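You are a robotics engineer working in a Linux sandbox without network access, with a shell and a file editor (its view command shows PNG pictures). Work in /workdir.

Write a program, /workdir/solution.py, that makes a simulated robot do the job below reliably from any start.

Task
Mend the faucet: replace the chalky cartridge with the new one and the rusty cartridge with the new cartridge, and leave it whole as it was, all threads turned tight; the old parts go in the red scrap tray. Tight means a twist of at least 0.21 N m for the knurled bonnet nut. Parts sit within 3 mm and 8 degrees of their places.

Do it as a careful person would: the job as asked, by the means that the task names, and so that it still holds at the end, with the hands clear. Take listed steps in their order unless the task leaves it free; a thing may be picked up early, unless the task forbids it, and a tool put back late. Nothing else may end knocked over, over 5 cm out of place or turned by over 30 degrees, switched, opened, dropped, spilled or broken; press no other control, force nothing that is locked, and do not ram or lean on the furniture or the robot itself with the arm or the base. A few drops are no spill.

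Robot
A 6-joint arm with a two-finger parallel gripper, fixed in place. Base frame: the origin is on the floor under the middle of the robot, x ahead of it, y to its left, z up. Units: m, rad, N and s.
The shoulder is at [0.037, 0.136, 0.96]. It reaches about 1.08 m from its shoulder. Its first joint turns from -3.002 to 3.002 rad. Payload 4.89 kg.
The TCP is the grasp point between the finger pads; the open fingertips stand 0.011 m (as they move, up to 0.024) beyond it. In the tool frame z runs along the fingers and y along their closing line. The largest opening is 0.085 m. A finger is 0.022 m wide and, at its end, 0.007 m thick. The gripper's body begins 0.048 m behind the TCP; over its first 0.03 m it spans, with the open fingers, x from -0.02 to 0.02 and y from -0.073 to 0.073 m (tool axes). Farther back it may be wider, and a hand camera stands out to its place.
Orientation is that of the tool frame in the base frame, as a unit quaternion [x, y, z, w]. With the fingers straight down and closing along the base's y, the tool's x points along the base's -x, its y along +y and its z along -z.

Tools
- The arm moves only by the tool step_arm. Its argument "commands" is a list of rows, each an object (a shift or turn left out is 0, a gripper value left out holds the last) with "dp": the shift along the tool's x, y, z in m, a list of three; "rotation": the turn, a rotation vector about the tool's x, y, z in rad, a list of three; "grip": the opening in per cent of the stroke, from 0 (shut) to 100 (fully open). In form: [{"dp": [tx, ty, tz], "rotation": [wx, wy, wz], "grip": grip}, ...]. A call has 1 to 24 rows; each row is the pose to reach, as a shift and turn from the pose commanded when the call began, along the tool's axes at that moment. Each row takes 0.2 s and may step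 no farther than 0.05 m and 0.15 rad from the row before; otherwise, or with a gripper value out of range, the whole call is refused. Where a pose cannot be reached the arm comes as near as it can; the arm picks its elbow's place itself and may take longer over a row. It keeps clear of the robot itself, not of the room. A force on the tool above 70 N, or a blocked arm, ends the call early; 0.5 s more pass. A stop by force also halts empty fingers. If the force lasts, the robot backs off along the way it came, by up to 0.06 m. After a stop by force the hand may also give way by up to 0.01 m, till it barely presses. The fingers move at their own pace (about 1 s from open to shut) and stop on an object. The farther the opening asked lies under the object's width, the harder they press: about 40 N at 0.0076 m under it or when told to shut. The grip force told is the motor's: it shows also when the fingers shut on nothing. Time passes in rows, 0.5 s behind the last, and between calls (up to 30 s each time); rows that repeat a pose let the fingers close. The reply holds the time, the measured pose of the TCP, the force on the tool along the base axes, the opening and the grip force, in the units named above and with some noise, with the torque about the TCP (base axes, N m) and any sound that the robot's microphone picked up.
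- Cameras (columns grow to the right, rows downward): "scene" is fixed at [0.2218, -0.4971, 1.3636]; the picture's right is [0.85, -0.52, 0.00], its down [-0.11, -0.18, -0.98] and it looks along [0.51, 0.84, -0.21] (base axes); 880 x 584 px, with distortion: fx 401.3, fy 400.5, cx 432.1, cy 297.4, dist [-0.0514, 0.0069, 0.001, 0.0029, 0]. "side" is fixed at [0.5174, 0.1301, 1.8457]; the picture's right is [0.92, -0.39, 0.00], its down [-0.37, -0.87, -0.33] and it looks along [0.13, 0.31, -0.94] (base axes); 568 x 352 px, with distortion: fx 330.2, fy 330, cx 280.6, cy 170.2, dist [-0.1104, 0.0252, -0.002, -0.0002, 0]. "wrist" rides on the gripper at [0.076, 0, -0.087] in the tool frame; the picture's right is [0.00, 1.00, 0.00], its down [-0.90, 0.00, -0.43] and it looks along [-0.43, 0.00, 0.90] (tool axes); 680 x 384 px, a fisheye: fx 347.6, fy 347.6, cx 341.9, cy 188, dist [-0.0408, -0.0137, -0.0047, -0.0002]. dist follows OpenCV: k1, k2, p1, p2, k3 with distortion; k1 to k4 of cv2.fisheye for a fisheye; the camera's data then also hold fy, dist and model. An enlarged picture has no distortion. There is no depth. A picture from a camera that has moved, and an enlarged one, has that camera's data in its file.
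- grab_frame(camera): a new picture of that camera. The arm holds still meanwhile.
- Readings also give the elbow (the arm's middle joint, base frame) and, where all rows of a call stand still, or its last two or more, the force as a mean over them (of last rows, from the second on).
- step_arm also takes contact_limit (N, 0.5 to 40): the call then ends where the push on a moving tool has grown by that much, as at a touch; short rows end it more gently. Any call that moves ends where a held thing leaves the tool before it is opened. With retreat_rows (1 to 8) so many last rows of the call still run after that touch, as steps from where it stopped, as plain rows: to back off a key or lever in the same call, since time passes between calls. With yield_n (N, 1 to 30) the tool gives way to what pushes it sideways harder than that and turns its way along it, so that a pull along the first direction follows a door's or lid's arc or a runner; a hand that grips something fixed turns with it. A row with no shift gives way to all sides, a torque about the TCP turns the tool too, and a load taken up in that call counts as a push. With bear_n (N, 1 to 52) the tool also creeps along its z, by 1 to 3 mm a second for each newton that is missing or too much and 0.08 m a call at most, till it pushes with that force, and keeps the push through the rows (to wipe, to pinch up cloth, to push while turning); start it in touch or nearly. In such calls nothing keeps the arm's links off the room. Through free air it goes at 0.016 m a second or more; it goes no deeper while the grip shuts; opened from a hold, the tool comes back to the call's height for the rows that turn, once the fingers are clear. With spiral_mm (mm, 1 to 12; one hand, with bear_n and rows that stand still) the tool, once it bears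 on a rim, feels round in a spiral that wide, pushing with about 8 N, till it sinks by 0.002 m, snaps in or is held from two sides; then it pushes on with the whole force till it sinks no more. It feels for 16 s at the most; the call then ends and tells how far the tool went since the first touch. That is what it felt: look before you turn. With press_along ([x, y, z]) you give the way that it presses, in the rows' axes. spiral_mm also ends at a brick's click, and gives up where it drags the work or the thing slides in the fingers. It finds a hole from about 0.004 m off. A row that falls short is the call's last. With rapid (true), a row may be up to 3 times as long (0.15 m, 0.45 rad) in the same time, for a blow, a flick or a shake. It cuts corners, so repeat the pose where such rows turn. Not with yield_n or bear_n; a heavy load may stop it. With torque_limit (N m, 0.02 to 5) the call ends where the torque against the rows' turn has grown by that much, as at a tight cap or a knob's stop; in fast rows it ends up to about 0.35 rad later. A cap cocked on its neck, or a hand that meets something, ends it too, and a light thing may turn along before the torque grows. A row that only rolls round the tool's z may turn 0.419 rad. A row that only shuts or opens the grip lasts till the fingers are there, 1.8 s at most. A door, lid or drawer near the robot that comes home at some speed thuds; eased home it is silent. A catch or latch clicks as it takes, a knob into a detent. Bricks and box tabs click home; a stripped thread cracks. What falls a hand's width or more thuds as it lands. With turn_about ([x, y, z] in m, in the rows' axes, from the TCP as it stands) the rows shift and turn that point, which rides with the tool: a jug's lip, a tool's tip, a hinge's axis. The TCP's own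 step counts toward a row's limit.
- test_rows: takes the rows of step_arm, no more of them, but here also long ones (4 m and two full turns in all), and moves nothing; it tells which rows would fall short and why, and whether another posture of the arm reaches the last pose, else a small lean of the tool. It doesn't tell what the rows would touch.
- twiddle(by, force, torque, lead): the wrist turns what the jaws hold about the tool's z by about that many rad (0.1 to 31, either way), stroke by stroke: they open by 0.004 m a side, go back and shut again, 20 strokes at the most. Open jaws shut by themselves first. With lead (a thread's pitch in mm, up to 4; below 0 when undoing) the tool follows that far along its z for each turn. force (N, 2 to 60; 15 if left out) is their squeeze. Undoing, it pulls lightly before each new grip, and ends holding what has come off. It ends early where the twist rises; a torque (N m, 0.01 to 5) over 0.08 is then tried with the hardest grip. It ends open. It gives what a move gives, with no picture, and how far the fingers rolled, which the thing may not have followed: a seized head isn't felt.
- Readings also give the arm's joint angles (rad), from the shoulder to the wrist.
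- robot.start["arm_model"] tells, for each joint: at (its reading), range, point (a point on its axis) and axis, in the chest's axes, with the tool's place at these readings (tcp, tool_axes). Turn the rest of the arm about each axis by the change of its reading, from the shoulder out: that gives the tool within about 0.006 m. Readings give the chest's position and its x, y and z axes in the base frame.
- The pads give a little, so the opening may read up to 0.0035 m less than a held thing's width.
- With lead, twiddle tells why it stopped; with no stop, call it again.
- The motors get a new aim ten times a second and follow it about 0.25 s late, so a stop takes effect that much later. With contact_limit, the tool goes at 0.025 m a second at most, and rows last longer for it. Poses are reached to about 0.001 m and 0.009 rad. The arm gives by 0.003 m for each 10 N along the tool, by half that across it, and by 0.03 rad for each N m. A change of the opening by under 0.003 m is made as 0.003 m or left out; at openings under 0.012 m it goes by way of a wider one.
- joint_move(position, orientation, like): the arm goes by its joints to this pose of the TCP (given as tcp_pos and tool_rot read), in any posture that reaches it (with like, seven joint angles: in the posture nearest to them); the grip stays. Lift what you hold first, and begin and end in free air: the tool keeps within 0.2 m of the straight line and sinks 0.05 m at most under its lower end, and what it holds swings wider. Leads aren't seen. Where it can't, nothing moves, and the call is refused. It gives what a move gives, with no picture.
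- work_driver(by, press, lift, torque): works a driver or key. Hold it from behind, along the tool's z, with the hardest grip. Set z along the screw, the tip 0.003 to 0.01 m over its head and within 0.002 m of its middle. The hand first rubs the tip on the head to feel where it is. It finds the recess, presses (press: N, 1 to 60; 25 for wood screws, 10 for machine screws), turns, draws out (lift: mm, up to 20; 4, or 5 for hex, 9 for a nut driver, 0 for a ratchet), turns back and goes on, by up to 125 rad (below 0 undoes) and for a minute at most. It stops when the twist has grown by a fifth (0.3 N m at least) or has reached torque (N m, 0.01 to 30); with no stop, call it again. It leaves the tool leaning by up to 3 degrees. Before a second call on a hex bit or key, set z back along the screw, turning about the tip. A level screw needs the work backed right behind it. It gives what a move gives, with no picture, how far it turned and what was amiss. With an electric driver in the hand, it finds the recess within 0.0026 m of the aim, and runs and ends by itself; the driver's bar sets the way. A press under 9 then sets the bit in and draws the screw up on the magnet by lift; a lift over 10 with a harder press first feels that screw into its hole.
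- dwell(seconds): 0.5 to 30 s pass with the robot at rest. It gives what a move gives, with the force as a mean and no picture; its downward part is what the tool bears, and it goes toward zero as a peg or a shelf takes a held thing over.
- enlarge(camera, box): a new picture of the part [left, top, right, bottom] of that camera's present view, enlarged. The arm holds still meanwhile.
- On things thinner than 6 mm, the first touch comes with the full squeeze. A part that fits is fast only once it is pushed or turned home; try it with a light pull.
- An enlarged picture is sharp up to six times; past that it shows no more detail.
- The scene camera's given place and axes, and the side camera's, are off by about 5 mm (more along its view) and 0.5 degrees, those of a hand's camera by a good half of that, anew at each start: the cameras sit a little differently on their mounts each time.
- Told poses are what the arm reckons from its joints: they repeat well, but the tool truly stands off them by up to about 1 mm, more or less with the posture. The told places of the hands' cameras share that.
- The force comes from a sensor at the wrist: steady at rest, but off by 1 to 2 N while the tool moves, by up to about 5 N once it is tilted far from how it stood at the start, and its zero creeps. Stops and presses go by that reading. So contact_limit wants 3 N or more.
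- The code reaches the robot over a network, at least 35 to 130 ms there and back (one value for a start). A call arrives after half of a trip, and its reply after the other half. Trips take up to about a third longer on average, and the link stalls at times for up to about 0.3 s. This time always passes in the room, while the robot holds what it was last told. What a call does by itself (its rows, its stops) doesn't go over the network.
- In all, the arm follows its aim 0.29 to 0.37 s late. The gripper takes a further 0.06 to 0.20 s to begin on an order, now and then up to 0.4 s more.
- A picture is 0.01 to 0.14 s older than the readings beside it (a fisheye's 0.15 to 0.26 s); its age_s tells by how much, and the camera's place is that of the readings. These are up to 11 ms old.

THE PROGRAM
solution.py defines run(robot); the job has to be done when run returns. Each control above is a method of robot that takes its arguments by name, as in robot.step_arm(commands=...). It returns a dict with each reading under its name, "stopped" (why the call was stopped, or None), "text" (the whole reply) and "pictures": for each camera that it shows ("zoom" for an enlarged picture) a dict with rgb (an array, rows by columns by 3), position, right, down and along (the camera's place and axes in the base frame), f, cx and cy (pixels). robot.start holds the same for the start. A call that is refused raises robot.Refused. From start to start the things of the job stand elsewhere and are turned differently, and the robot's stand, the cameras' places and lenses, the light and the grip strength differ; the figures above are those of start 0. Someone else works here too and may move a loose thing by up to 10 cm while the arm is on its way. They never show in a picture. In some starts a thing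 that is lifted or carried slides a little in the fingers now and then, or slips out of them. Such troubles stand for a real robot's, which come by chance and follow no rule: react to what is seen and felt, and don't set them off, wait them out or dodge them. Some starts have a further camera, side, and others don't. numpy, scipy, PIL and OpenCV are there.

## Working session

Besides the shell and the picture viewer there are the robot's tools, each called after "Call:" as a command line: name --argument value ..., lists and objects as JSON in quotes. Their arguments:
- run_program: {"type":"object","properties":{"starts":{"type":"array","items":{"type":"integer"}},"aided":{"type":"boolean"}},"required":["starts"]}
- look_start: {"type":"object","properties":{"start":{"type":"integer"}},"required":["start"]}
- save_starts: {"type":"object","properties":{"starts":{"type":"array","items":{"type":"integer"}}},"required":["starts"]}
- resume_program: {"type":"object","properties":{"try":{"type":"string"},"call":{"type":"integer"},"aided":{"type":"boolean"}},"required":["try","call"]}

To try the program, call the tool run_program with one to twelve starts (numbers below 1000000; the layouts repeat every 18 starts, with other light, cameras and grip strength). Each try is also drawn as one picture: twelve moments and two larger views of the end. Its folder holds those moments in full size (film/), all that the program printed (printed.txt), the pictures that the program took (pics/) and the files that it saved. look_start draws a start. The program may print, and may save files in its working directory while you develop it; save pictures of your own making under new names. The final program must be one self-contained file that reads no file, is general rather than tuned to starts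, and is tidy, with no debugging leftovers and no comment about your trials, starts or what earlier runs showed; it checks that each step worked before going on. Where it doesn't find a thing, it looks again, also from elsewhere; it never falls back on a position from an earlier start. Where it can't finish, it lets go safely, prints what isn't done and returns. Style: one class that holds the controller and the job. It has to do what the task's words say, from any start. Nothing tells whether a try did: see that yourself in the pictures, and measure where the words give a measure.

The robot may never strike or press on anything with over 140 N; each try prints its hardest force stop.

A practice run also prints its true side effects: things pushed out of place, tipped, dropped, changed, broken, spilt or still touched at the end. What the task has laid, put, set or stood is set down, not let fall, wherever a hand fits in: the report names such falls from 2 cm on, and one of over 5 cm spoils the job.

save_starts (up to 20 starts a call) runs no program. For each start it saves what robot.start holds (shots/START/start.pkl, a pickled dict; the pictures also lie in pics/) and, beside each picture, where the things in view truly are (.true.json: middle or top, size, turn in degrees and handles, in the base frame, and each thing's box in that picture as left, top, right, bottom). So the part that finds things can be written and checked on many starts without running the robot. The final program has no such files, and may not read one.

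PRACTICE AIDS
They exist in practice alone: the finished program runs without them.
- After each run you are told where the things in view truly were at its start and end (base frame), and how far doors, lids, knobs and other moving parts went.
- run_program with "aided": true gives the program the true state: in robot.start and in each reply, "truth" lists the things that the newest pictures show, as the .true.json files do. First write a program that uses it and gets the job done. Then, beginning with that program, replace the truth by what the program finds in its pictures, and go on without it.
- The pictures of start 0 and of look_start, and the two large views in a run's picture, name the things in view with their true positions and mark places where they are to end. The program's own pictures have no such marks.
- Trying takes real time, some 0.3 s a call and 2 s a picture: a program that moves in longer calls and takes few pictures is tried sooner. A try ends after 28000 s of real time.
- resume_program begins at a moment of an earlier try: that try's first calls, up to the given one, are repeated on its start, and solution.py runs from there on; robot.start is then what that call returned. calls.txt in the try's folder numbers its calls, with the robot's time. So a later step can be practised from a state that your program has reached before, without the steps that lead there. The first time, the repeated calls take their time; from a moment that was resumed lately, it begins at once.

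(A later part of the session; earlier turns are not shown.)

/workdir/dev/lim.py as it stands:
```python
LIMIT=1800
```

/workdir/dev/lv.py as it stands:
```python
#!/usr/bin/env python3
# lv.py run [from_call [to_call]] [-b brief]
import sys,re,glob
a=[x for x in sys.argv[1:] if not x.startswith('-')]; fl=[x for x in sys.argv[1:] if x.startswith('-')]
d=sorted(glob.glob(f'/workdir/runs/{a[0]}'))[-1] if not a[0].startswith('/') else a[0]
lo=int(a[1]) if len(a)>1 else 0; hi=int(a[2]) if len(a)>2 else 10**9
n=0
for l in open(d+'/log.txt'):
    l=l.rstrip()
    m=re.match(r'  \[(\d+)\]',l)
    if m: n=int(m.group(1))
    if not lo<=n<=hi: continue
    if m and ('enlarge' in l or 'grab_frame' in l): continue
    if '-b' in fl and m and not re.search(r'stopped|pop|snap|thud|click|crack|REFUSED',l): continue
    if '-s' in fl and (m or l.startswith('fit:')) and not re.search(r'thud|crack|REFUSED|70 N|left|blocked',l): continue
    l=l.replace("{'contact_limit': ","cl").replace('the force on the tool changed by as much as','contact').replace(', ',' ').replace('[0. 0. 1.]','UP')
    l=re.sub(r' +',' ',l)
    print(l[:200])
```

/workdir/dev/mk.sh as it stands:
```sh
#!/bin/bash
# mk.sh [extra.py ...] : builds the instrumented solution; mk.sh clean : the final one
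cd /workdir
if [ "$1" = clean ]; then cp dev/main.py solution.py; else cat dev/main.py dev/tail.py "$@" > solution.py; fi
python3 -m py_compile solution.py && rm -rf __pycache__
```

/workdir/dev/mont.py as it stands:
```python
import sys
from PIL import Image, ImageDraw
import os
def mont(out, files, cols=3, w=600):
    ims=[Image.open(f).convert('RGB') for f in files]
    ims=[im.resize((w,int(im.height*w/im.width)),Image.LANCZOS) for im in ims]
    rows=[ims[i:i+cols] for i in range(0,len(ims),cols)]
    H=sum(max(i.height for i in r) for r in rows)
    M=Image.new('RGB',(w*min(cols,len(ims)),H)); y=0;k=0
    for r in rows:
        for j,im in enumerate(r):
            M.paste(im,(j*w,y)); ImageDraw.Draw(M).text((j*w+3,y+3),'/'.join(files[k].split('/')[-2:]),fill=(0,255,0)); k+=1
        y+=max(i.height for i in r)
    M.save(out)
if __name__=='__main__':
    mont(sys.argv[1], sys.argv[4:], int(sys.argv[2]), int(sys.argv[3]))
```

```bash
cd /workdir && cmp solution.py dev/main.py && echo same; python3 - <<'EOF'
import glob,os,sys
sys.path.insert(0,'/workdir/dev')
from mont import mont
fs=[]
for s in range(1008,1020):
    d=f'/workdir/runs/033_start{s}'
    w=sorted(glob.glob(d+'/pics/*_wrist.png'),key=lambda f:int(os.path.basename(f).split('_')[0]))
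    fs.append(w[-1])
mont('/workdir/pics/m.png',fs,3,560)
print(os.listdir('/workdir/runs/033_start1018'),os.listdir('/workdir/runs/033_start1018/film')[:16])
EOF
```

```text
same
['film', 'calls.txt', 'solution.py', 'printed.txt', 'pics', 'film.png'] ['11_1420s.png', '08_824s.png', '04_217s.png', '02_91s.png', '03_152s.png', '00_0s.png', '06_480s.png', '07_701s.png', '10_1193s.png', '01_53s.png', '09_1018s.png', '05_346s.png']
```

View /workdir/pics/m.png

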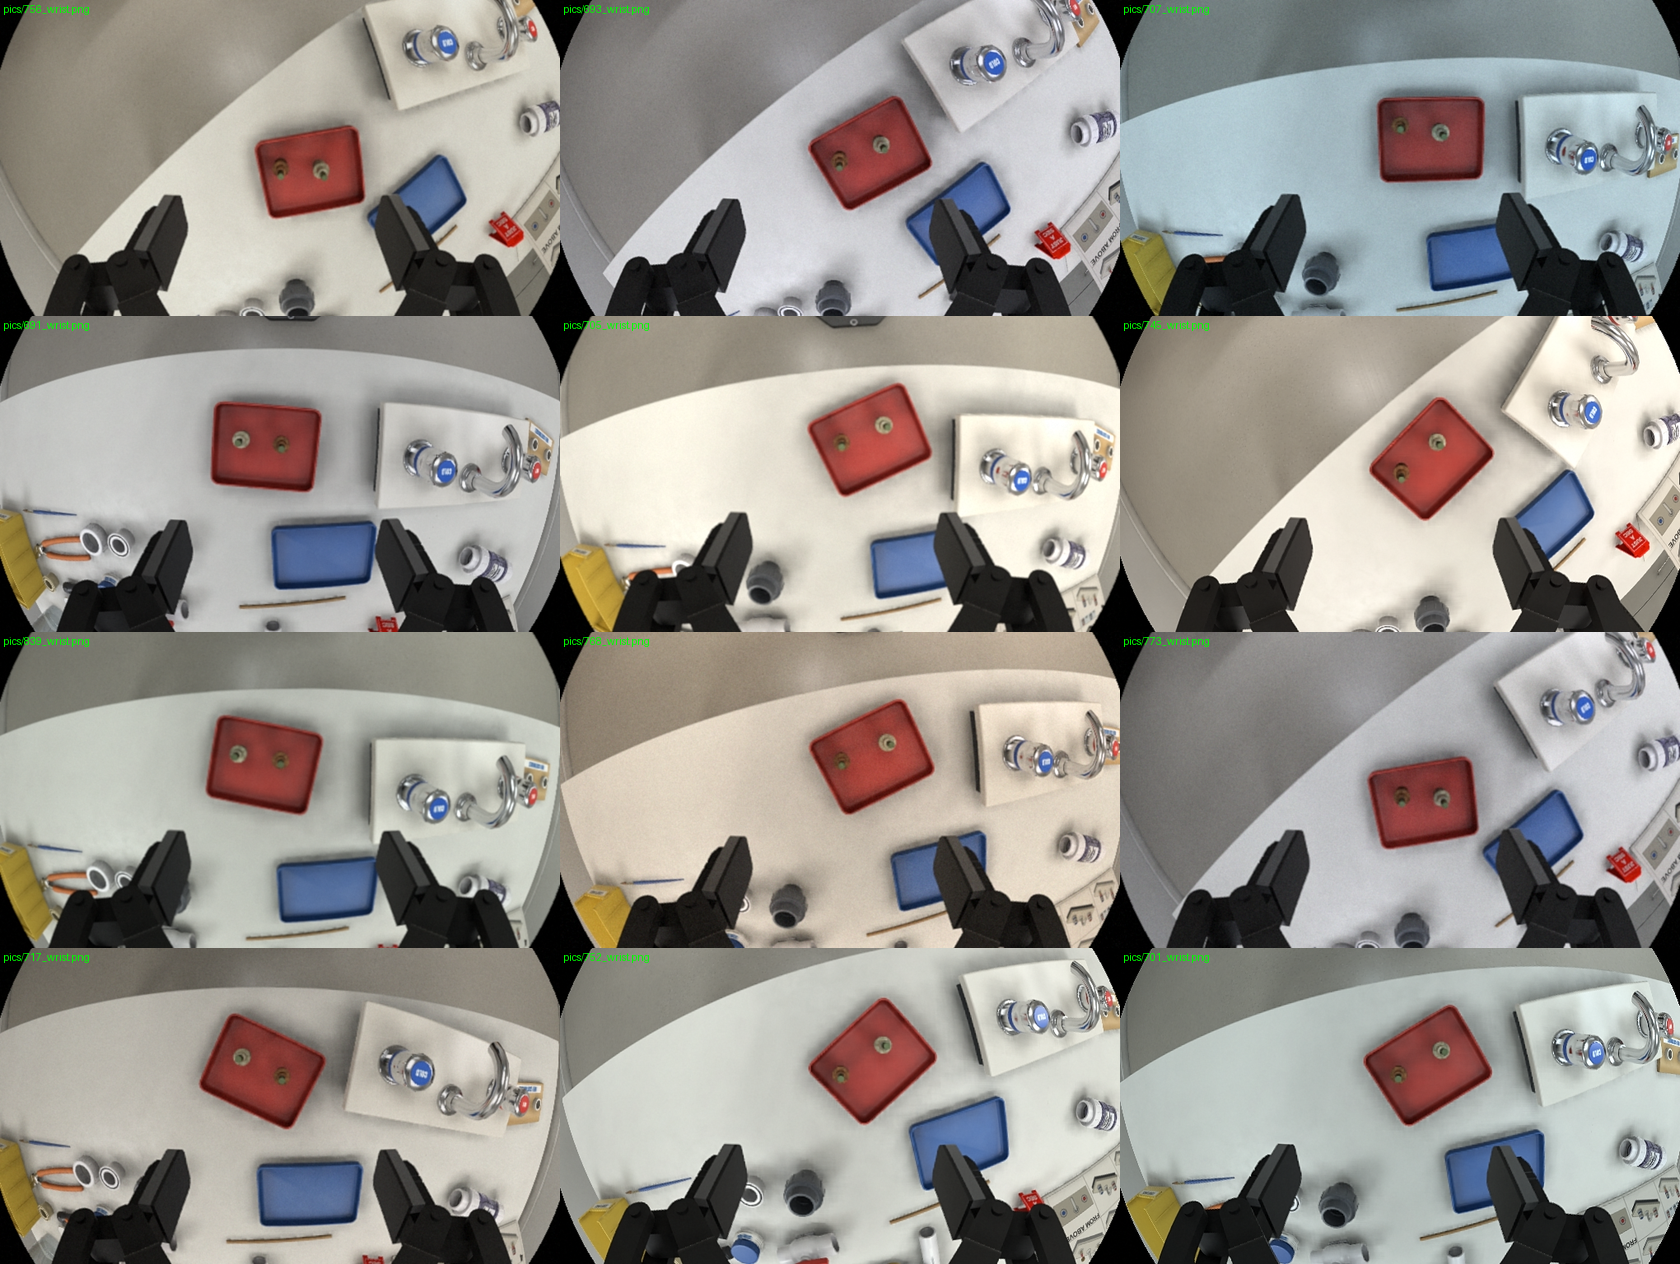

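```bash
cd /workdir/dev && ./mk.sh dev/lim.py
```

```text
(no output)
```

Call:
run_program --starts '[1014,1016,1018,804,805,806,807,808,809]' --aided true

```text
start 1014: the program ran to its end; ended at 1654 s after 783 calls; force stops 0; side effects: none; picture: runs/034_start1014/film.png
truly, at the start (base frame, m): demonstration faucet middle [0.349, 0.678, 0.849], turned -43.0 degrees; new cartridge middle [0.206, 0.949, 0.772], turned -33.0 degrees; new cartridge middle [0.176, 0.809, 0.804], turned -114.0 degrees; hot handle middle [0.274, 0.747, 0.86], turned -43.0 degrees; cold handle middle [0.424, 0.609, 0.86], turned -43.0 degrees; scrap top [0.547, 0.438, 0.764], turned -57.0 degrees
truly, at the end (base frame, m): demonstration faucet middle [0.348, 0.678, 0.849], turned -43.0 degrees; new cartridge middle [0.423, 0.608, 0.856], turned 73.0 degrees; new cartridge middle [0.273, 0.746, 0.856], turned -114.0 degrees; hot handle middle [0.273, 0.747, 0.86], turned -43.0 degrees; cold handle middle [0.423, 0.609, 0.86], turned -43.0 degrees; chalky cartridge middle [0.557, 0.402, 0.796], turned -73.0 degrees; rusty cartridge middle [0.52, 0.454, 0.796], turned -53.0 degrees; scrap top [0.548, 0.438, 0.764], turned -57.0 degrees
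truly, parts that move: desk sign back leaf turns from -20 (shut) to 0 (open) degrees: 0 at the start, 0 to 0 on the way, 0 at the end; white ball valve handle turns from 90 (shut) to 0 (open) degrees: 0 at the start, 0 to 0 on the way, 0 at the end
[149] take off the hot nut: no room to put the hot nut
[156] Trouble while recovering: no room to put the hot nut
[545] fit the new cold cartridge: the fingers met something
[783] The faucet is mended.

start 1016: the program ran to its end; ended at 1306 s after 640 calls; force stops 0; side effects: none; picture: runs/034_start1016/film.png
truly, at the start (base frame, m): demonstration faucet middle [0.657, 0.375, 0.849], turned -47.0 degrees; new cartridge middle [0.469, 0.575, 0.804], turned 20.0 degrees; new cartridge middle [0.399, 0.505, 0.772], turned 157.0 degrees; hot handle middle [0.587, 0.449, 0.86], turned -47.0 degrees; cold handle middle [0.727, 0.3, 0.86], turned -47.0 degrees; scrap top [0.897, 0.143, 0.764], turned -73.0 degrees
truly, at the end (base frame, m): demonstration faucet middle [0.657, 0.375, 0.849], turned -47.0 degrees; new cartridge middle [0.587, 0.45, 0.856], turned -10.0 degrees; new cartridge middle [0.726, 0.3, 0.856], turned -116.0 degrees; hot handle middle [0.587, 0.449, 0.86], turned -47.0 degrees; cold handle middle [0.726, 0.3, 0.86], turned -46.0 degrees; chalky cartridge middle [0.882, 0.159, 0.796], turned -76.0 degrees; rusty cartridge middle [0.88, 0.102, 0.796], turned -62.0 degrees; scrap top [0.897, 0.143, 0.764], turned -73.0 degrees
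truly, parts that move: desk sign back leaf turns from -20 (shut) to 0 (open) degrees: 0 at the start, 0 to 0 on the way, 0 at the end; kit box left back ear turns from 90 (shut) to 0 (open) degrees: -0 at the start, -0 to -0 on the way, -0 at the end; kit box left lid wing turns from 90 (shut) to 0 (open) degrees: 0 at the start, 0 to 0 on the way, 0 at the end; kit box left side turns from 90 (shut) to 0 (open) degrees: -0 at the start, -0 to -0 on the way, -0 at the end; kit box left front ear turns from 90 (shut) to 0 (open) degrees: -0 at the start, -0 to -0 on the way, -0 at the end
[640] The faucet is mended.

start 1018: the program ran to its end; ended at 1477 s after 717 calls; force stops 0; side effects: none; picture: runs/034_start1018/film.png
truly, at the start (base frame, m): demonstration faucet middle [0.423, 0.596, 0.849], turned -41.0 degrees; new cartridge middle [0.187, 0.919, 0.772], turned 42.0 degrees; new cartridge middle [0.205, 0.777, 0.792], turned -35.0 degrees; hot handle middle [0.347, 0.663, 0.86], turned -41.0 degrees; cold handle middle [0.5, 0.529, 0.86], turned -41.0 degrees; scrap top [0.663, 0.396, 0.764], turned -17.0 degrees; plywood cartridge holder middle [0.245, 0.814, 0.772], turned -48.0 degrees
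truly, at the end (base frame, m): demonstration faucet middle [0.423, 0.595, 0.849], turned -41.0 degrees; new cartridge middle [0.5, 0.528, 0.856], turned -1.0 degrees; new cartridge middle [0.346, 0.663, 0.856], turned -80.0 degrees; hot handle middle [0.346, 0.663, 0.86], turned -42.0 degrees; cold handle middle [0.5, 0.528, 0.86], turned -41.0 degrees; chalky cartridge middle [0.636, 0.392, 0.796], turned -71.0 degrees; rusty cartridge middle [0.695, 0.364, 0.796], turned -56.0 degrees; scrap top [0.663, 0.396, 0.764], turned -17.0 degrees
truly, parts that move: desk sign back leaf turns from -20 (shut) to 0 (open) degrees: 0 at the start, 0 to 0 on the way, 0 at the end; kit box lid flap turns from 90 (shut) to 0 (open) degrees: -0 at the start, -0 to -0 on the way, -0 at the end; white ball valve handle turns from 90 (shut) to 0 (open) degrees: 0 at the start, 0 to 0 on the way, 0 at the end
[137] take off the hot nut: the hot nut is stuck
[717] The faucet is mended.

start 804: the program ran to its end; ended at 1256 s after 622 calls; force stops 0; side effects: none; picture: runs/034_start804/film.png
truly, at the start (base frame, m): demonstration faucet middle [0.404, 0.553, 0.849], turned -49.0 degrees; new cartridge middle [0.284, 0.818, 0.804], turned -83.0 degrees; new cartridge middle [0.231, 0.761, 0.804], turned -9.0 degrees; hot handle middle [0.337, 0.63, 0.86], turned -49.0 degrees; cold handle middle [0.471, 0.476, 0.86], turned -49.0 degrees; scrap top [0.634, 0.317, 0.764], turned -50.0 degrees
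truly, at the end (base frame, m): demonstration faucet middle [0.403, 0.553, 0.849], turned -49.0 degrees; new cartridge middle [0.336, 0.63, 0.856], turned -82.0 degrees; new cartridge middle [0.47, 0.476, 0.856], turned -9.0 degrees; hot handle middle [0.336, 0.63, 0.86], turned -49.0 degrees; cold handle middle [0.47, 0.476, 0.86], turned -49.0 degrees; chalky cartridge middle [0.612, 0.321, 0.796], turned -79.0 degrees; rusty cartridge middle [0.648, 0.269, 0.796], turned -79.0 degrees; scrap top [0.634, 0.317, 0.764], turned -50.0 degrees
truly, parts that move: kit box left back ear turns from 90 (shut) to 0 (open) degrees: -0 at the start, -0 to -0 on the way, -0 at the end; kit box left lid wing turns from 90 (shut) to 0 (open) degrees: 0 at the start, 0 to 0 on the way, 0 at the end; kit box left side turns from 90 (shut) to 0 (open) degrees: -0 at the start, -0 to -0 on the way, -0 at the end; kit box left front ear turns from 90 (shut) to 0 (open) degrees: -0 at the start, -0 to -0 on the way, -0 at the end; desk sign back leaf turns from -20 (shut) to 0 (open) degrees: 0 at the start, 0 to 0 on the way, 0 at the end
[622] The faucet is mended.

start 805: the program ran to its end; ended at 1244 s after 626 calls; force stops 0; side effects: none; picture: runs/034_start805/film.png
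truly, at the start (base frame, m): demonstration faucet middle [0.453, 0.587, 0.849], turned -50.0 degrees; new cartridge middle [0.255, 0.784, 0.804], turned 61.0 degrees; new cartridge middle [0.225, 0.73, 0.804], turned -41.0 degrees; hot handle middle [0.388, 0.665, 0.86], turned -50.0 degrees; cold handle middle [0.518, 0.508, 0.86], turned -50.0 degrees; scrap top [0.652, 0.32, 0.764], turned -43.0 degrees; plywood cartridge holder middle [0.245, 0.767, 0.772], turned -14.0 degrees
truly, at the end (base frame, m): demonstration faucet middle [0.453, 0.586, 0.849], turned -50.0 degrees; new cartridge middle [0.518, 0.508, 0.856], turned 1.0 degrees; new cartridge middle [0.388, 0.664, 0.856], turned -71.0 degrees; hot handle middle [0.388, 0.664, 0.86], turned -50.0 degrees; cold handle middle [0.518, 0.508, 0.86], turned -50.0 degrees; chalky cartridge middle [0.626, 0.327, 0.796], turned -80.0 degrees; rusty cartridge middle [0.674, 0.279, 0.796], turned -79.0 degrees; scrap top [0.652, 0.32, 0.764], turned -43.0 degrees; red scrap tray middle [0.652, 0.32, 0.772], turned -43.0 degrees; grey tailpiece middle [0.919, 0.368, 0.82], turned 135.0 degrees; grey union nut middle [0.919, 0.368, 0.801], turned -45.0 degrees; grey pipe union middle [0.919, 0.368, 0.782], turned -45.0 degrees; spare tailpiece o-ring middle [0.979, 0.293, 0.791], turned -45.0 degrees; blue parts tray middle [0.735, 0.559, 0.77], turned -43.0 degrees; spare tailpiece middle [0.979, 0.293, 0.776], turned -45.0 degrees
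truly, parts that move: desk sign back leaf turns from -20 (shut) to 0 (open) degrees: 0 at the start, 0 to 0 on the way, 0 at the end; kit box left back ear turns from 90 (shut) to 0 (open) degrees: -0 at the start, -0 to -0 on the way, -0 at the end; kit box left side turns from 90 (shut) to 0 (open) degrees: -0 at the start, -0 to -0 on the way, -0 at the end; kit box left front ear turns from 90 (shut) to 0 (open) degrees: -0 at the start, -0 to -0 on the way, -0 at the end
[626] The faucet is mended.

start 806: the program ran to its end; ended at 1276 s after 636 calls; force stops 0; side effects: none; picture: runs/034_start806/film.png
truly, at the start (base frame, m): demonstration faucet middle [0.74, -0.202, 0.849], turned -93.0 degrees; new cartridge middle [0.679, 0.09, 0.804], turned -156.0 degrees; new cartridge middle [0.741, 0.06, 0.804], turned 125.0 degrees; hot handle middle [0.746, -0.101, 0.86], turned -93.0 degrees; cold handle middle [0.735, -0.304, 0.86], turned -93.0 degrees; scrap top [0.731, -0.493, 0.764], turned -85.0 degrees; plywood cartridge holder middle [0.698, 0.065, 0.772], turned -114.0 degrees; outlet tailpiece middle [0.941, -0.123, 0.791], turned 156.0 degrees; outlet union nut middle [0.949, -0.107, 0.791], turned -24.0 degrees
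truly, at the end (base frame, m): demonstration faucet middle [0.74, -0.202, 0.849], turned -93.0 degrees; new cartridge middle [0.745, -0.1, 0.856], turned -171.0 degrees; new cartridge middle [0.734, -0.304, 0.856], turned 95.0 degrees; hot handle middle [0.745, -0.1, 0.86], turned -93.0 degrees; cold handle middle [0.734, -0.304, 0.86], turned -93.0 degrees; chalky cartridge middle [0.717, -0.471, 0.796], turned -125.0 degrees; rusty cartridge middle [0.716, -0.538, 0.796], turned -108.0 degrees; scrap top [0.731, -0.493, 0.764], turned -85.0 degrees
truly, parts that move: desk sign back leaf turns from -20 (shut) to 0 (open) degrees: 0 at the start, 0 to 0 on the way, 0 at the end
[636] The faucet is mended.

start 807: the program ran to its end; ended at 1258 s after 616 calls; force stops 0; side effects: none; picture: runs/034_start807/film.png
truly, at the start (base frame, m): demonstration faucet middle [0.384, 0.676, 0.849], turned -49.0 degrees; new cartridge middle [0.177, 0.908, 0.804], turned 47.0 degrees; new cartridge middle [0.127, 0.905, 0.804], turned 135.0 degrees; hot handle middle [0.317, 0.753, 0.86], turned -49.0 degrees; cold handle middle [0.45, 0.598, 0.86], turned -49.0 degrees; scrap top [0.563, 0.44, 0.764], turned -36.0 degrees; red scrap tray middle [0.563, 0.44, 0.772], turned -36.0 degrees
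truly, at the end (base frame, m): demonstration faucet middle [0.384, 0.675, 0.849], turned -49.0 degrees; new cartridge middle [0.317, 0.752, 0.856], turned 32.0 degrees; new cartridge middle [0.45, 0.597, 0.856], turned 105.0 degrees; hot handle middle [0.317, 0.752, 0.86], turned -49.0 degrees; cold handle middle [0.45, 0.598, 0.86], turned -48.0 degrees; chalky cartridge middle [0.535, 0.444, 0.796], turned -79.0 degrees; rusty cartridge middle [0.587, 0.404, 0.796], turned -64.0 degrees; scrap top [0.563, 0.44, 0.764], turned -36.0 degrees
truly, parts that move: desk sign back leaf turns from -20 (shut) to 0 (open) degrees: 0 at the start, 0 to 0 on the way, 0 at the end; kit box left back ear turns from 90 (shut) to 0 (open) degrees: -0 at the start, -0 to -0 on the way, -0 at the end; kit box left lid wing turns from 90 (shut) to 0 (open) degrees: 0 at the start, 0 to 0 on the way, 0 at the end; kit box left side turns from 90 (shut) to 0 (open) degrees: -0 at the start, -0 to -0 on the way, -0 at the end; kit box left front ear turns from 90 (shut) to 0 (open) degrees: -0 at the start, -0 to -0 on the way, -0 at the end
[616] The faucet is mended.

start 808: the program ran to its end; ended at 1341 s after 642 calls; force stops 0; side effects: none; picture: runs/034_start808/film.png
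truly, at the start (base frame, m): demonstration faucet middle [0.331, 0.534, 0.849], turned -58.0 degrees; new cartridge middle [0.124, 0.873, 0.772], turned 160.0 degrees; new cartridge middle [0.117, 0.719, 0.804], turned 159.0 degrees; hot handle middle [0.277, 0.62, 0.86], turned -58.0 degrees; cold handle middle [0.384, 0.447, 0.86], turned -58.0 degrees; scrap top [0.563, 0.32, 0.764], turned -47.0 degrees; red scrap tray middle [0.563, 0.32, 0.772], turned -47.0 degrees; blue parts tray middle [0.629, 0.523, 0.77], turned -43.0 degrees; wooden dowel middle [0.742, 0.566, 0.764], turned -39.0 degrees; grey tailpiece middle [0.813, 0.332, 0.82], turned 135.0 degrees; grey union nut middle [0.813, 0.332, 0.801], turned -45.0 degrees; outlet tailpiece middle [0.434, 0.755, 0.791], turned -159.0 degrees; grey pipe union middle [0.813, 0.332, 0.782], turned -45.0 degrees; outlet union nut middle [0.428, 0.772, 0.791], turned 21.0 degrees
truly, at the end (base frame, m): demonstration faucet middle [0.33, 0.533, 0.849], turned -58.0 degrees; new cartridge middle [0.384, 0.446, 0.856], turned -65.0 degrees; new cartridge middle [0.277, 0.62, 0.856], turned 144.0 degrees; hot handle middle [0.277, 0.62, 0.86], turned -60.0 degrees; cold handle middle [0.384, 0.446, 0.86], turned -58.0 degrees; chalky cartridge middle [0.538, 0.329, 0.796], turned -103.0 degrees; rusty cartridge middle [0.57, 0.281, 0.796], turned -88.0 degrees; scrap top [0.563, 0.32, 0.764], turned -47.0 degrees; red scrap tray middle [0.563, 0.32, 0.772], turned -47.0 degrees; grey tailpiece middle [0.813, 0.332, 0.82], turned 135.0 degrees; grey union nut middle [0.813, 0.332, 0.801], turned -45.0 degrees; grey pipe union middle [0.813, 0.332, 0.782], turned -45.0 degrees; blue parts tray middle [0.629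, 0.523, 0.77], turned -43.0 degrees; spare tailpiece o-ring middle [0.873, 0.258, 0.791], turned -45.0 degrees; spare tailpiece middle [0.873, 0.258, 0.776], turned -45.0 degrees
truly, parts that move: desk sign back leaf turns from -20 (shut) to 0 (open) degrees: 0 at the start, 0 to 0 on the way, 0 at the end
[449] fit the new cold cartridge: missed the new cartridge
[642] The faucet is mended.

start 809: the program ran to its end; ended at 1354 s after 658 calls; force stops 0; side effects: none; picture: runs/034_start809/film.png
truly, at the start (base frame, m): demonstration faucet middle [0.438, 0.61, 0.849], turned -45.0 degrees; new cartridge middle [0.285, 0.861, 0.772], turned 93.0 degrees; new cartridge middle [0.19, 0.79, 0.804], turned 62.0 degrees; hot handle middle [0.367, 0.682, 0.86], turned -45.0 degrees; cold handle middle [0.51, 0.537, 0.86], turned -45.0 degrees; scrap top [0.639, 0.403, 0.764], turned -39.0 degrees; red scrap tray middle [0.639, 0.403, 0.772], turned -39.0 degrees
truly, at the end (base frame, m): demonstration faucet middle [0.438, 0.609, 0.849], turned -45.0 degrees; new cartridge middle [0.511, 0.537, 0.856], turned 67.0 degrees; new cartridge middle [0.367, 0.681, 0.856], turned 77.0 degrees; hot handle middle [0.366, 0.681, 0.86], turned -45.0 degrees; cold handle middle [0.51, 0.537, 0.86], turned -44.0 degrees; chalky cartridge middle [0.611, 0.41, 0.796], turned -76.0 degrees; rusty cartridge middle [0.659, 0.369, 0.796], turned -60.0 degrees; scrap top [0.639, 0.403, 0.764], turned -39.0 degrees
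truly, parts that move: desk sign back leaf turns from -20 (shut) to 0 (open) degrees: 0 at the start, 0 to 0 on the way, 0 at the end; white ball valve handle turns from 90 (shut) to 0 (open) degrees: 0 at the start, 0 to 0 on the way, 0 at the end
[658] The faucet is mended.
```

```bash
cd /workdir/dev && ./mk.sh clean && cmp ../solution.py ../runs/033_start1008/solution.py && echo "clean v9 restored"; python3 lv.py 034_start1014 140 175 | grep -v "^fit:" | cut -c1-190 | head -60
```

```text
clean v9 restored
 [140] t248 3r p[0.2735 0.7472 0.8763] q6 -2.745 F[0.7 0.6 -5.5] Tz0.04 w0.0333
 [141] t249 1r p[0.2735 0.7472 0.8763] q6 -2.745 F[0.2 -0.3 -1.2] Tz0.04 w0.0333
 [142] t250 1r p[0.2735 0.7472 0.8763] q6 -2.745 F[0.6 0.4 -0.1] Tz0.03 w0.0333
 [143] t251 2r g55 p[0.2735 0.7471 0.8763] q6 -2.745 F[0.5 0.5 0.0] Tz0.03 w0.0477
 [144] t255 16r p[0.2736 0.7471 0.8762] q6 2.752 F[0.6 0.7 -0.1] Tz0.03 w0.0477
 [145] t257 2r g0 p[0.2737 0.7471 0.876] q6 2.752 F[0.5 0.8 0.3] Tz0.03 w0.0333
 [146] t262 24r p[0.2738 0.7473 0.8761] q6 -0.55 F[0.4 -0.1 -0.2] Tz0.03 w0.0333
 [147] t266 16r p[0.2739 0.7473 0.8763] q6 -2.752 F[0.5 1.0 0.0] Tz0.02 w0.0333
 [148] t267 2r p[0.2737 0.7473 0.8779] q6 -2.751 F[0.2 1.1 0.4] Tz0.03 w0.0333
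 [149] t271 15r cl12} p[0.2738 0.7473 0.921] q6 -2.751 F[0.3 0.1 -0.9] Tz0.04 w0.0333
PRINT Trouble while trying to take off the hot nut: no room to put the hot nut
 [150] t283 3r cl12} p[0.2741 0.7474 0.9288] q6 -2.751 F[-0.1 0.6 -1.2] Tz0.02 w0.0333
TRUTH knurled bonnet nut [0.193 0.765 1.058] yaw 109.0 tilt 11
 [151] t288 23r p[0.194 0.7684 1.0746] q6 -0.161 F[0.5 0.5 -0.2] Tz-0.02 w0.0333
TRUTH knurled bonnet nut [0.42 0.607 1.058] yaw 88.0 tilt 12
 [153] t293 20r p[0.4216 0.6101 1.0747] q6 -0.173 F[0.1 0.9 0.0] Tz0.03 w0.0333
TRUTH knurled bonnet nut [0.402 0.697 1.058] yaw 93.0 tilt 12
 [155] t296 9r p[0.4038 0.7005 1.0749] q6 -0.157 F[-0.1 0.8 0.0] Tz0.04 w0.0333
PRINT Trouble while recovering: no room to put the hot nut
TRUTH knurled bonnet nut [0.402 0.697 0.986] yaw 92.0 tilt 12
 [157] t312 24r cl4} p[0.4036 0.7003 1.0028] q6 -0.157 F[0.3 1.2 0.3] Tz0.01 w0.0333
TRUTH knurled bonnet nut [0.402 0.697 0.915] yaw 92.0 tilt 12
 [158] t318 24r cl4} p[0.4035 0.7006 0.9312] q6 -0.157 F[0.5 0.7 0.1] Tz0.01 w0.0333
 [159] t320 24r cl4} p[0.4045 0.7005 0.9181] q6 -0.159 F[2.1 0.7 0.3] Tz0.03 w0.0333 stopped in row 7: contact was asked; the commanded pose now lies on the ro
 [160] t321 2r g58 p[0.4053 0.7006 0.9182] q6 -0.157 F[4.0 2.0 0.1] Tz-0.01 w0.0501
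TRUTH knurled bonnet nut [0.437 0.651 0.828] yaw -64.0 tilt 180
 [161] t323 4r p[0.4038 0.7009 0.9682] q6 -0.157 F[0.2 1.4 -0.2] Tz0.02 w0.0501
take_off_nut == hot valve call 161
locate hot nut [0.4026 0.6968 0.8947] [0.0913 0.1755 0.9802]
search hot nut [0.4026 0.6968 0.8947] [0.0913 0.1755 0.9802]
 [162] t326 9r p[0.3693 0.6613 1.0749] q6 -0.173 F[0.3 1.0 0.2] Tz0.01 w0.0501
 [163] t327 2r g100 p[0.3693 0.6613 1.0749] q6 -0.173 F[0.3 1.2 0.7] Tz0.02 w0.0849
 [170] t331 2r g100 p[0.3693 0.6613 1.0749] q6 -0.173 F[0.4 1.0 0.4] Tz0.02 w0.0849
 [171] t335 18r p[0.4211 0.6545 0.9392] q6 1.18 F[0.0 0.2 0.4] Tz0.01 w0.0849
 [173] t336 2r g100 p[0.421 0.6545 0.9392] q6 1.18 F[0.0 0.5 0.4] Tz0.0 w0.0849
 [174] t342 24r p[0.4478 0.6389 0.9395] q6 -1.548 F[-0.5 0.8 -0.1] Tz0.06 w0.0849
plan_grasp: hot nut [0.4407 0.6547 0.8499] z[-0.2195 -0.2384 -0.946 ] y[-0.7357 0.6773 -0. ] w0.033 useful False cost 0.93
```

```bash
cd /workdir/dev && python3 lv.py 034_start1018 126 146 | grep -v "^fit:" | cut -c1-170 | head -36; echo ----; python3 lv.py 034_start808 440 456 | cut -c1-170 | head -40
```

```text
 [126] t243 16r p[0.3459 0.6631 0.8779] q6 -2.754 F[-2.7 0.7 0.2] Tz-0.01 w0.0329
 [127] t244 3r p[0.3459 0.6632 0.8779] q6 -2.752 F[0.0 0.1 -5.3] Tz0.06 w0.0329
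 [128] t245 1r p[0.3459 0.6632 0.8779] q6 -2.752 F[-0.3 -0.9 -0.9] Tz0.05 w0.0329
 [129] t246 1r p[0.3459 0.6632 0.8779] q6 -2.752 F[0.1 -0.3 -0.1] Tz0.05 w0.0329
 [130] t248 2r g55 p[0.3458 0.6632 0.8779] q6 -2.752 F[0.3 -0.2 0.0] Tz0.03 w0.0466
 [131] t251 16r p[0.3463 0.6629 0.8777] q6 2.749 F[-0.2 -0.1 0.2] Tz0.01 w0.0466
 [132] t253 2r g0 p[0.346 0.663 0.8779] q6 2.747 F[-1.6 0.3 0.3] Tz0.01 w0.0329
 [133] t259 24r p[0.3462 0.6635 0.8783] q6 -0.55 F[-0.1 0.1 0.0] Tz-0.01 w0.0329
 [134] t263 16r p[0.3462 0.6634 0.8794] q6 -2.749 F[-0.4 -0.2 -0.3] Tz0.0 w0.0329
 [135] t264 3r p[0.3462 0.6632 0.8815] q6 -2.747 F[-0.3 -0.1 -0.7] Tz-0.01 w0.0329
 [136] t266 14r cl12} p[0.3461 0.6632 0.9076] q6 -2.747 F[0.0 0.0 -0.8] Tz0.01 w0.0085 stopped in row 9: the held thing left the tool; the commanded pose is now the measu
 [137] t268 9r cl6} p[0.3461 0.6634 0.9054] q6 -2.747 F[0.1 0.2 0.3] Tz0.02 w0.0085 stopped in row 4: contact was asked; the commanded pose now lies on the ro
PRINT Trouble while trying to take off the hot nut: the hot nut is stuck
 [138] t269 2r g18 p[0.3461 0.6633 0.9054] q6 -2.747 F[-0.1 -0.1 -0.3] Tz0.01 w0.0152
 [139] t271 4r p[0.3462 0.6634 0.9552] q6 -2.747 F[-0.1 -0.3 -0.2] Tz-0.01 w0.0152
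take_off_nut == hot valve call 139
locate hot nut [0.3462 0.6632 0.8818] [-0.0007 0.0011 1. ]
plan_grasp: hot nut [0.3462 0.6632 0.9078] z[ 0.0001 0.0001 -1. ] y[-0.8738 -0.4863 -0.0001] w0.033 useful True cost 0.34
 [140] t273 2r g100 p[0.3462 0.6634 0.9552] q6 -2.747 F[-0.1 -0.3 -0.4] Tz0.0 w0.0851
 [141] t278 17r p[0.3458 0.6634 0.968] q6 -1.107 F[-0.2 0.0 -0.4] Tz0.01 w0.0851
search hot nut [0.3462 0.6632 0.8818] [-0.0007 0.0011 1. ]
 [143] t282 14r p[0.3134 0.6251 1.0754] q6 -0.187 F[0.4 0.2 -0.1] Tz-0.01 w0.0851
 [144] t283 2r g100 p[0.3134 0.6252 1.0753] q6 -0.187 F[0.3 0.3 -0.1] Tz-0.01 w0.0851
----
 [440] t924 2r g100 p[0.37 0.4494 0.9338] q6 0.918 F[0.2 0.3 0.7] Tz0.01 w0.0853
 [441] t929 21r p[0.3905 0.4346 0.9334] q6 -1.436 F[-0.5 -0.4 1.0] Tz0.0 w0.0853
fit: [442] cold valve q0.69 m151 [0.3841 0.4465 0.8245] UP err[ -21.9 -383.5 48. ]
fit: [442] cold valve q0.69 m151 [0.3841 0.4465 0.8245] UP err[ -21.9 -383.5 48. ]
centre cold valve moves [-0.0189 -0.3077]
locate new cartridge [0.113 0.8432 0.7703] [0.3333 0.9396 0.0772]
plan_grasp: new cartridge [0.1283 0.8863 0.7927] z[-0. -0.0001 -1. ] y[-0.9425 0.3343 0. ] w0.0137 useful False cost 1.80
 [443] t935 2r g100 p[0.3905 0.4346 0.9334] q6 -1.436 F[-0.6 -0.4 1.1] Tz0.0 w0.0853
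 [444] t940 24r p[0.128 0.8857 0.8532] q6 0.112 F[0.0 -0.2 1.1] Tz0.01 w0.0853
fit: [445] new cartridge q0.95 m173 [0.1131 0.8427 0.7703] [0.333 0.9398 0.0772] err[-0.3 -0.2 0.7]
fit: [445] new cartridge q0.95 m171 [0.113 0.8425 0.771 ] [0.3332 0.9394 0.0808] err[-0.3 -0.5 1.5]
fit: [445] new cartridge q0.95 m171 [0.113 0.8425 0.771 ] [0.3332 0.9394 0.0808] err[-0.3 -0.5 1.5]
fit: [445] new cartridge q0.31 m4 [0.1328 0.8939 0.7487] [-0.3605 -0.8257 -0.434 ] err[ -2.7 -5.6 -37.2]
plan_grasp: new cartridge [0.1283 0.8858 0.7927] z[-0. -0.0001 -1. ] y[-0.9426 0.334 0. ] w0.0137 useful False cost 1.80
fetch new cartridge [0.1131 0.8427 0.7703] [0.333 0.9398 0.0772]
pick new cartridge [0.1131 0.8427 0.7703] [0.333 0.9398 0.0772]
 [446] t947 2r g35 p[0.128 0.8857 0.8533] q6 0.112 F[0.0 0.1 1.0] Tz0.0 w0.03
TRUTH new cartridge [0.199 0.896 0.772] yaw -12.0 tilt 85
 [447] t949 5r p[0.1281 0.8857 0.823] q6 0.112 F[0.6 0.0 0.8] Tz0.0 w0.03
 [448] t951 7r cl6} p[0.1281 0.8858 0.7929] q6 0.112 F[0.0 -0.3 0.1] Tz0.02 w0.03
 [449] t953 2r g0 p[0.1281 0.8858 0.793] q6 0.112 F[0.0 -0.5 0.3] Tz0.02 w0.0
PRINT Trouble while trying to fit the new cold cartridge: missed the new cartridge
 [450] t954 2r g8 p[0.1281 0.8858 0.793] q6 0.112 F[-0.1 -0.3 0.4] Tz0.02 w0.008
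 [451] t956 4r p[0.1282 0.8859 0.8429] q6 0.112 F[0.1 0.0 -0.2] Tz0.0 w0.008
fit_cartridge == cold valve call 451
locate new cartridge [0.1131 0.8427 0.7703] [0.333 0.9398 0.0772]
plan_grasp: new cartridge [0.1182 0.8571 0.7902] z[-0. -0.0001 -1. ] y[-0.9426 0.334 0. ] w0.0186 useful False cost 2.00
 [452] t963 2r g100 p[0.1281 0.8859 0.8429] q6 0.112 F[-0.3 -0.2 -0.1] Tz0.0 w0.0848
 [453] t965 5r p[0.1184 0.857 0.851] q6 0.115 F[-0.4 0.5 0.4] Tz0.01 w0.0853
fit: [454] new cartridge q0.00 m-76 [0.1173 0.8426 0.7703] [0.3373 0.9382 0.0772] err[-70.9 -23.4 0.7]
fit: [454] new cartridge q0.00 m-75 [0.1175 0.843 0.7717] [0.3395 0.939 0.0553] err[-70.6 -23. 1.5]
fit: [454] new cartridge q0.00 m-73 [0.112 0.8446 0.7813] [0.3478 0.9353 0.0658] err[-75.9 -21.5 11.4]
fit: [454] new cartridge q0.00 m-76 [0.131 0.8861 0.7734] [-0.3738 -0.9227 -0.0947] err[-79.9 -39.4 -1.6]
search new cartridge [0.1131 0.8427 0.7703] [0.333 0.9398 0.0772]
 [455] t969 13r p[0.0794 0.7805 1.0746] q6 -0.157 F[-0.1 0.5 0.1] Tz0.02 w0.0853
 [456] t970 2r g100 p[0.0795 0.7805 1.0745] q6 -0.157 F[-0.2 0.7 0.0] Tz0.02 w0.0853
```

```bash
cd /workdir; cmp solution.py dev/main.py && echo same_main; cmp solution.py runs/033_start1008/solution.py && echo same_033; wc solution.py; cat dev/mk.sh; ls runs | tail -25
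```

```text
same_main
same_033
 1594  9777 85137 solution.py
#!/bin/bash
# mk.sh [extra.py ...] : builds the instrumented solution; mk.sh clean : the final one
cd /workdir
if [ "$1" = clean ]; then cp dev/main.py solution.py; else cat dev/main.py dev/tail.py "$@" > solution.py; fi
python3 -m py_compile solution.py && rm -rf __pycache__
032_start708
032_start709
032_start710
032_start711
033_start1008
033_start1009
033_start1010
033_start1011
033_start1012
033_start1013
033_start1014
033_start1015
033_start1016
033_start1017
033_start1018
033_start1019
034_start1014
034_start1016
034_start1018
034_start804
034_start805
034_start806
034_start807
034_start808
034_start809
```

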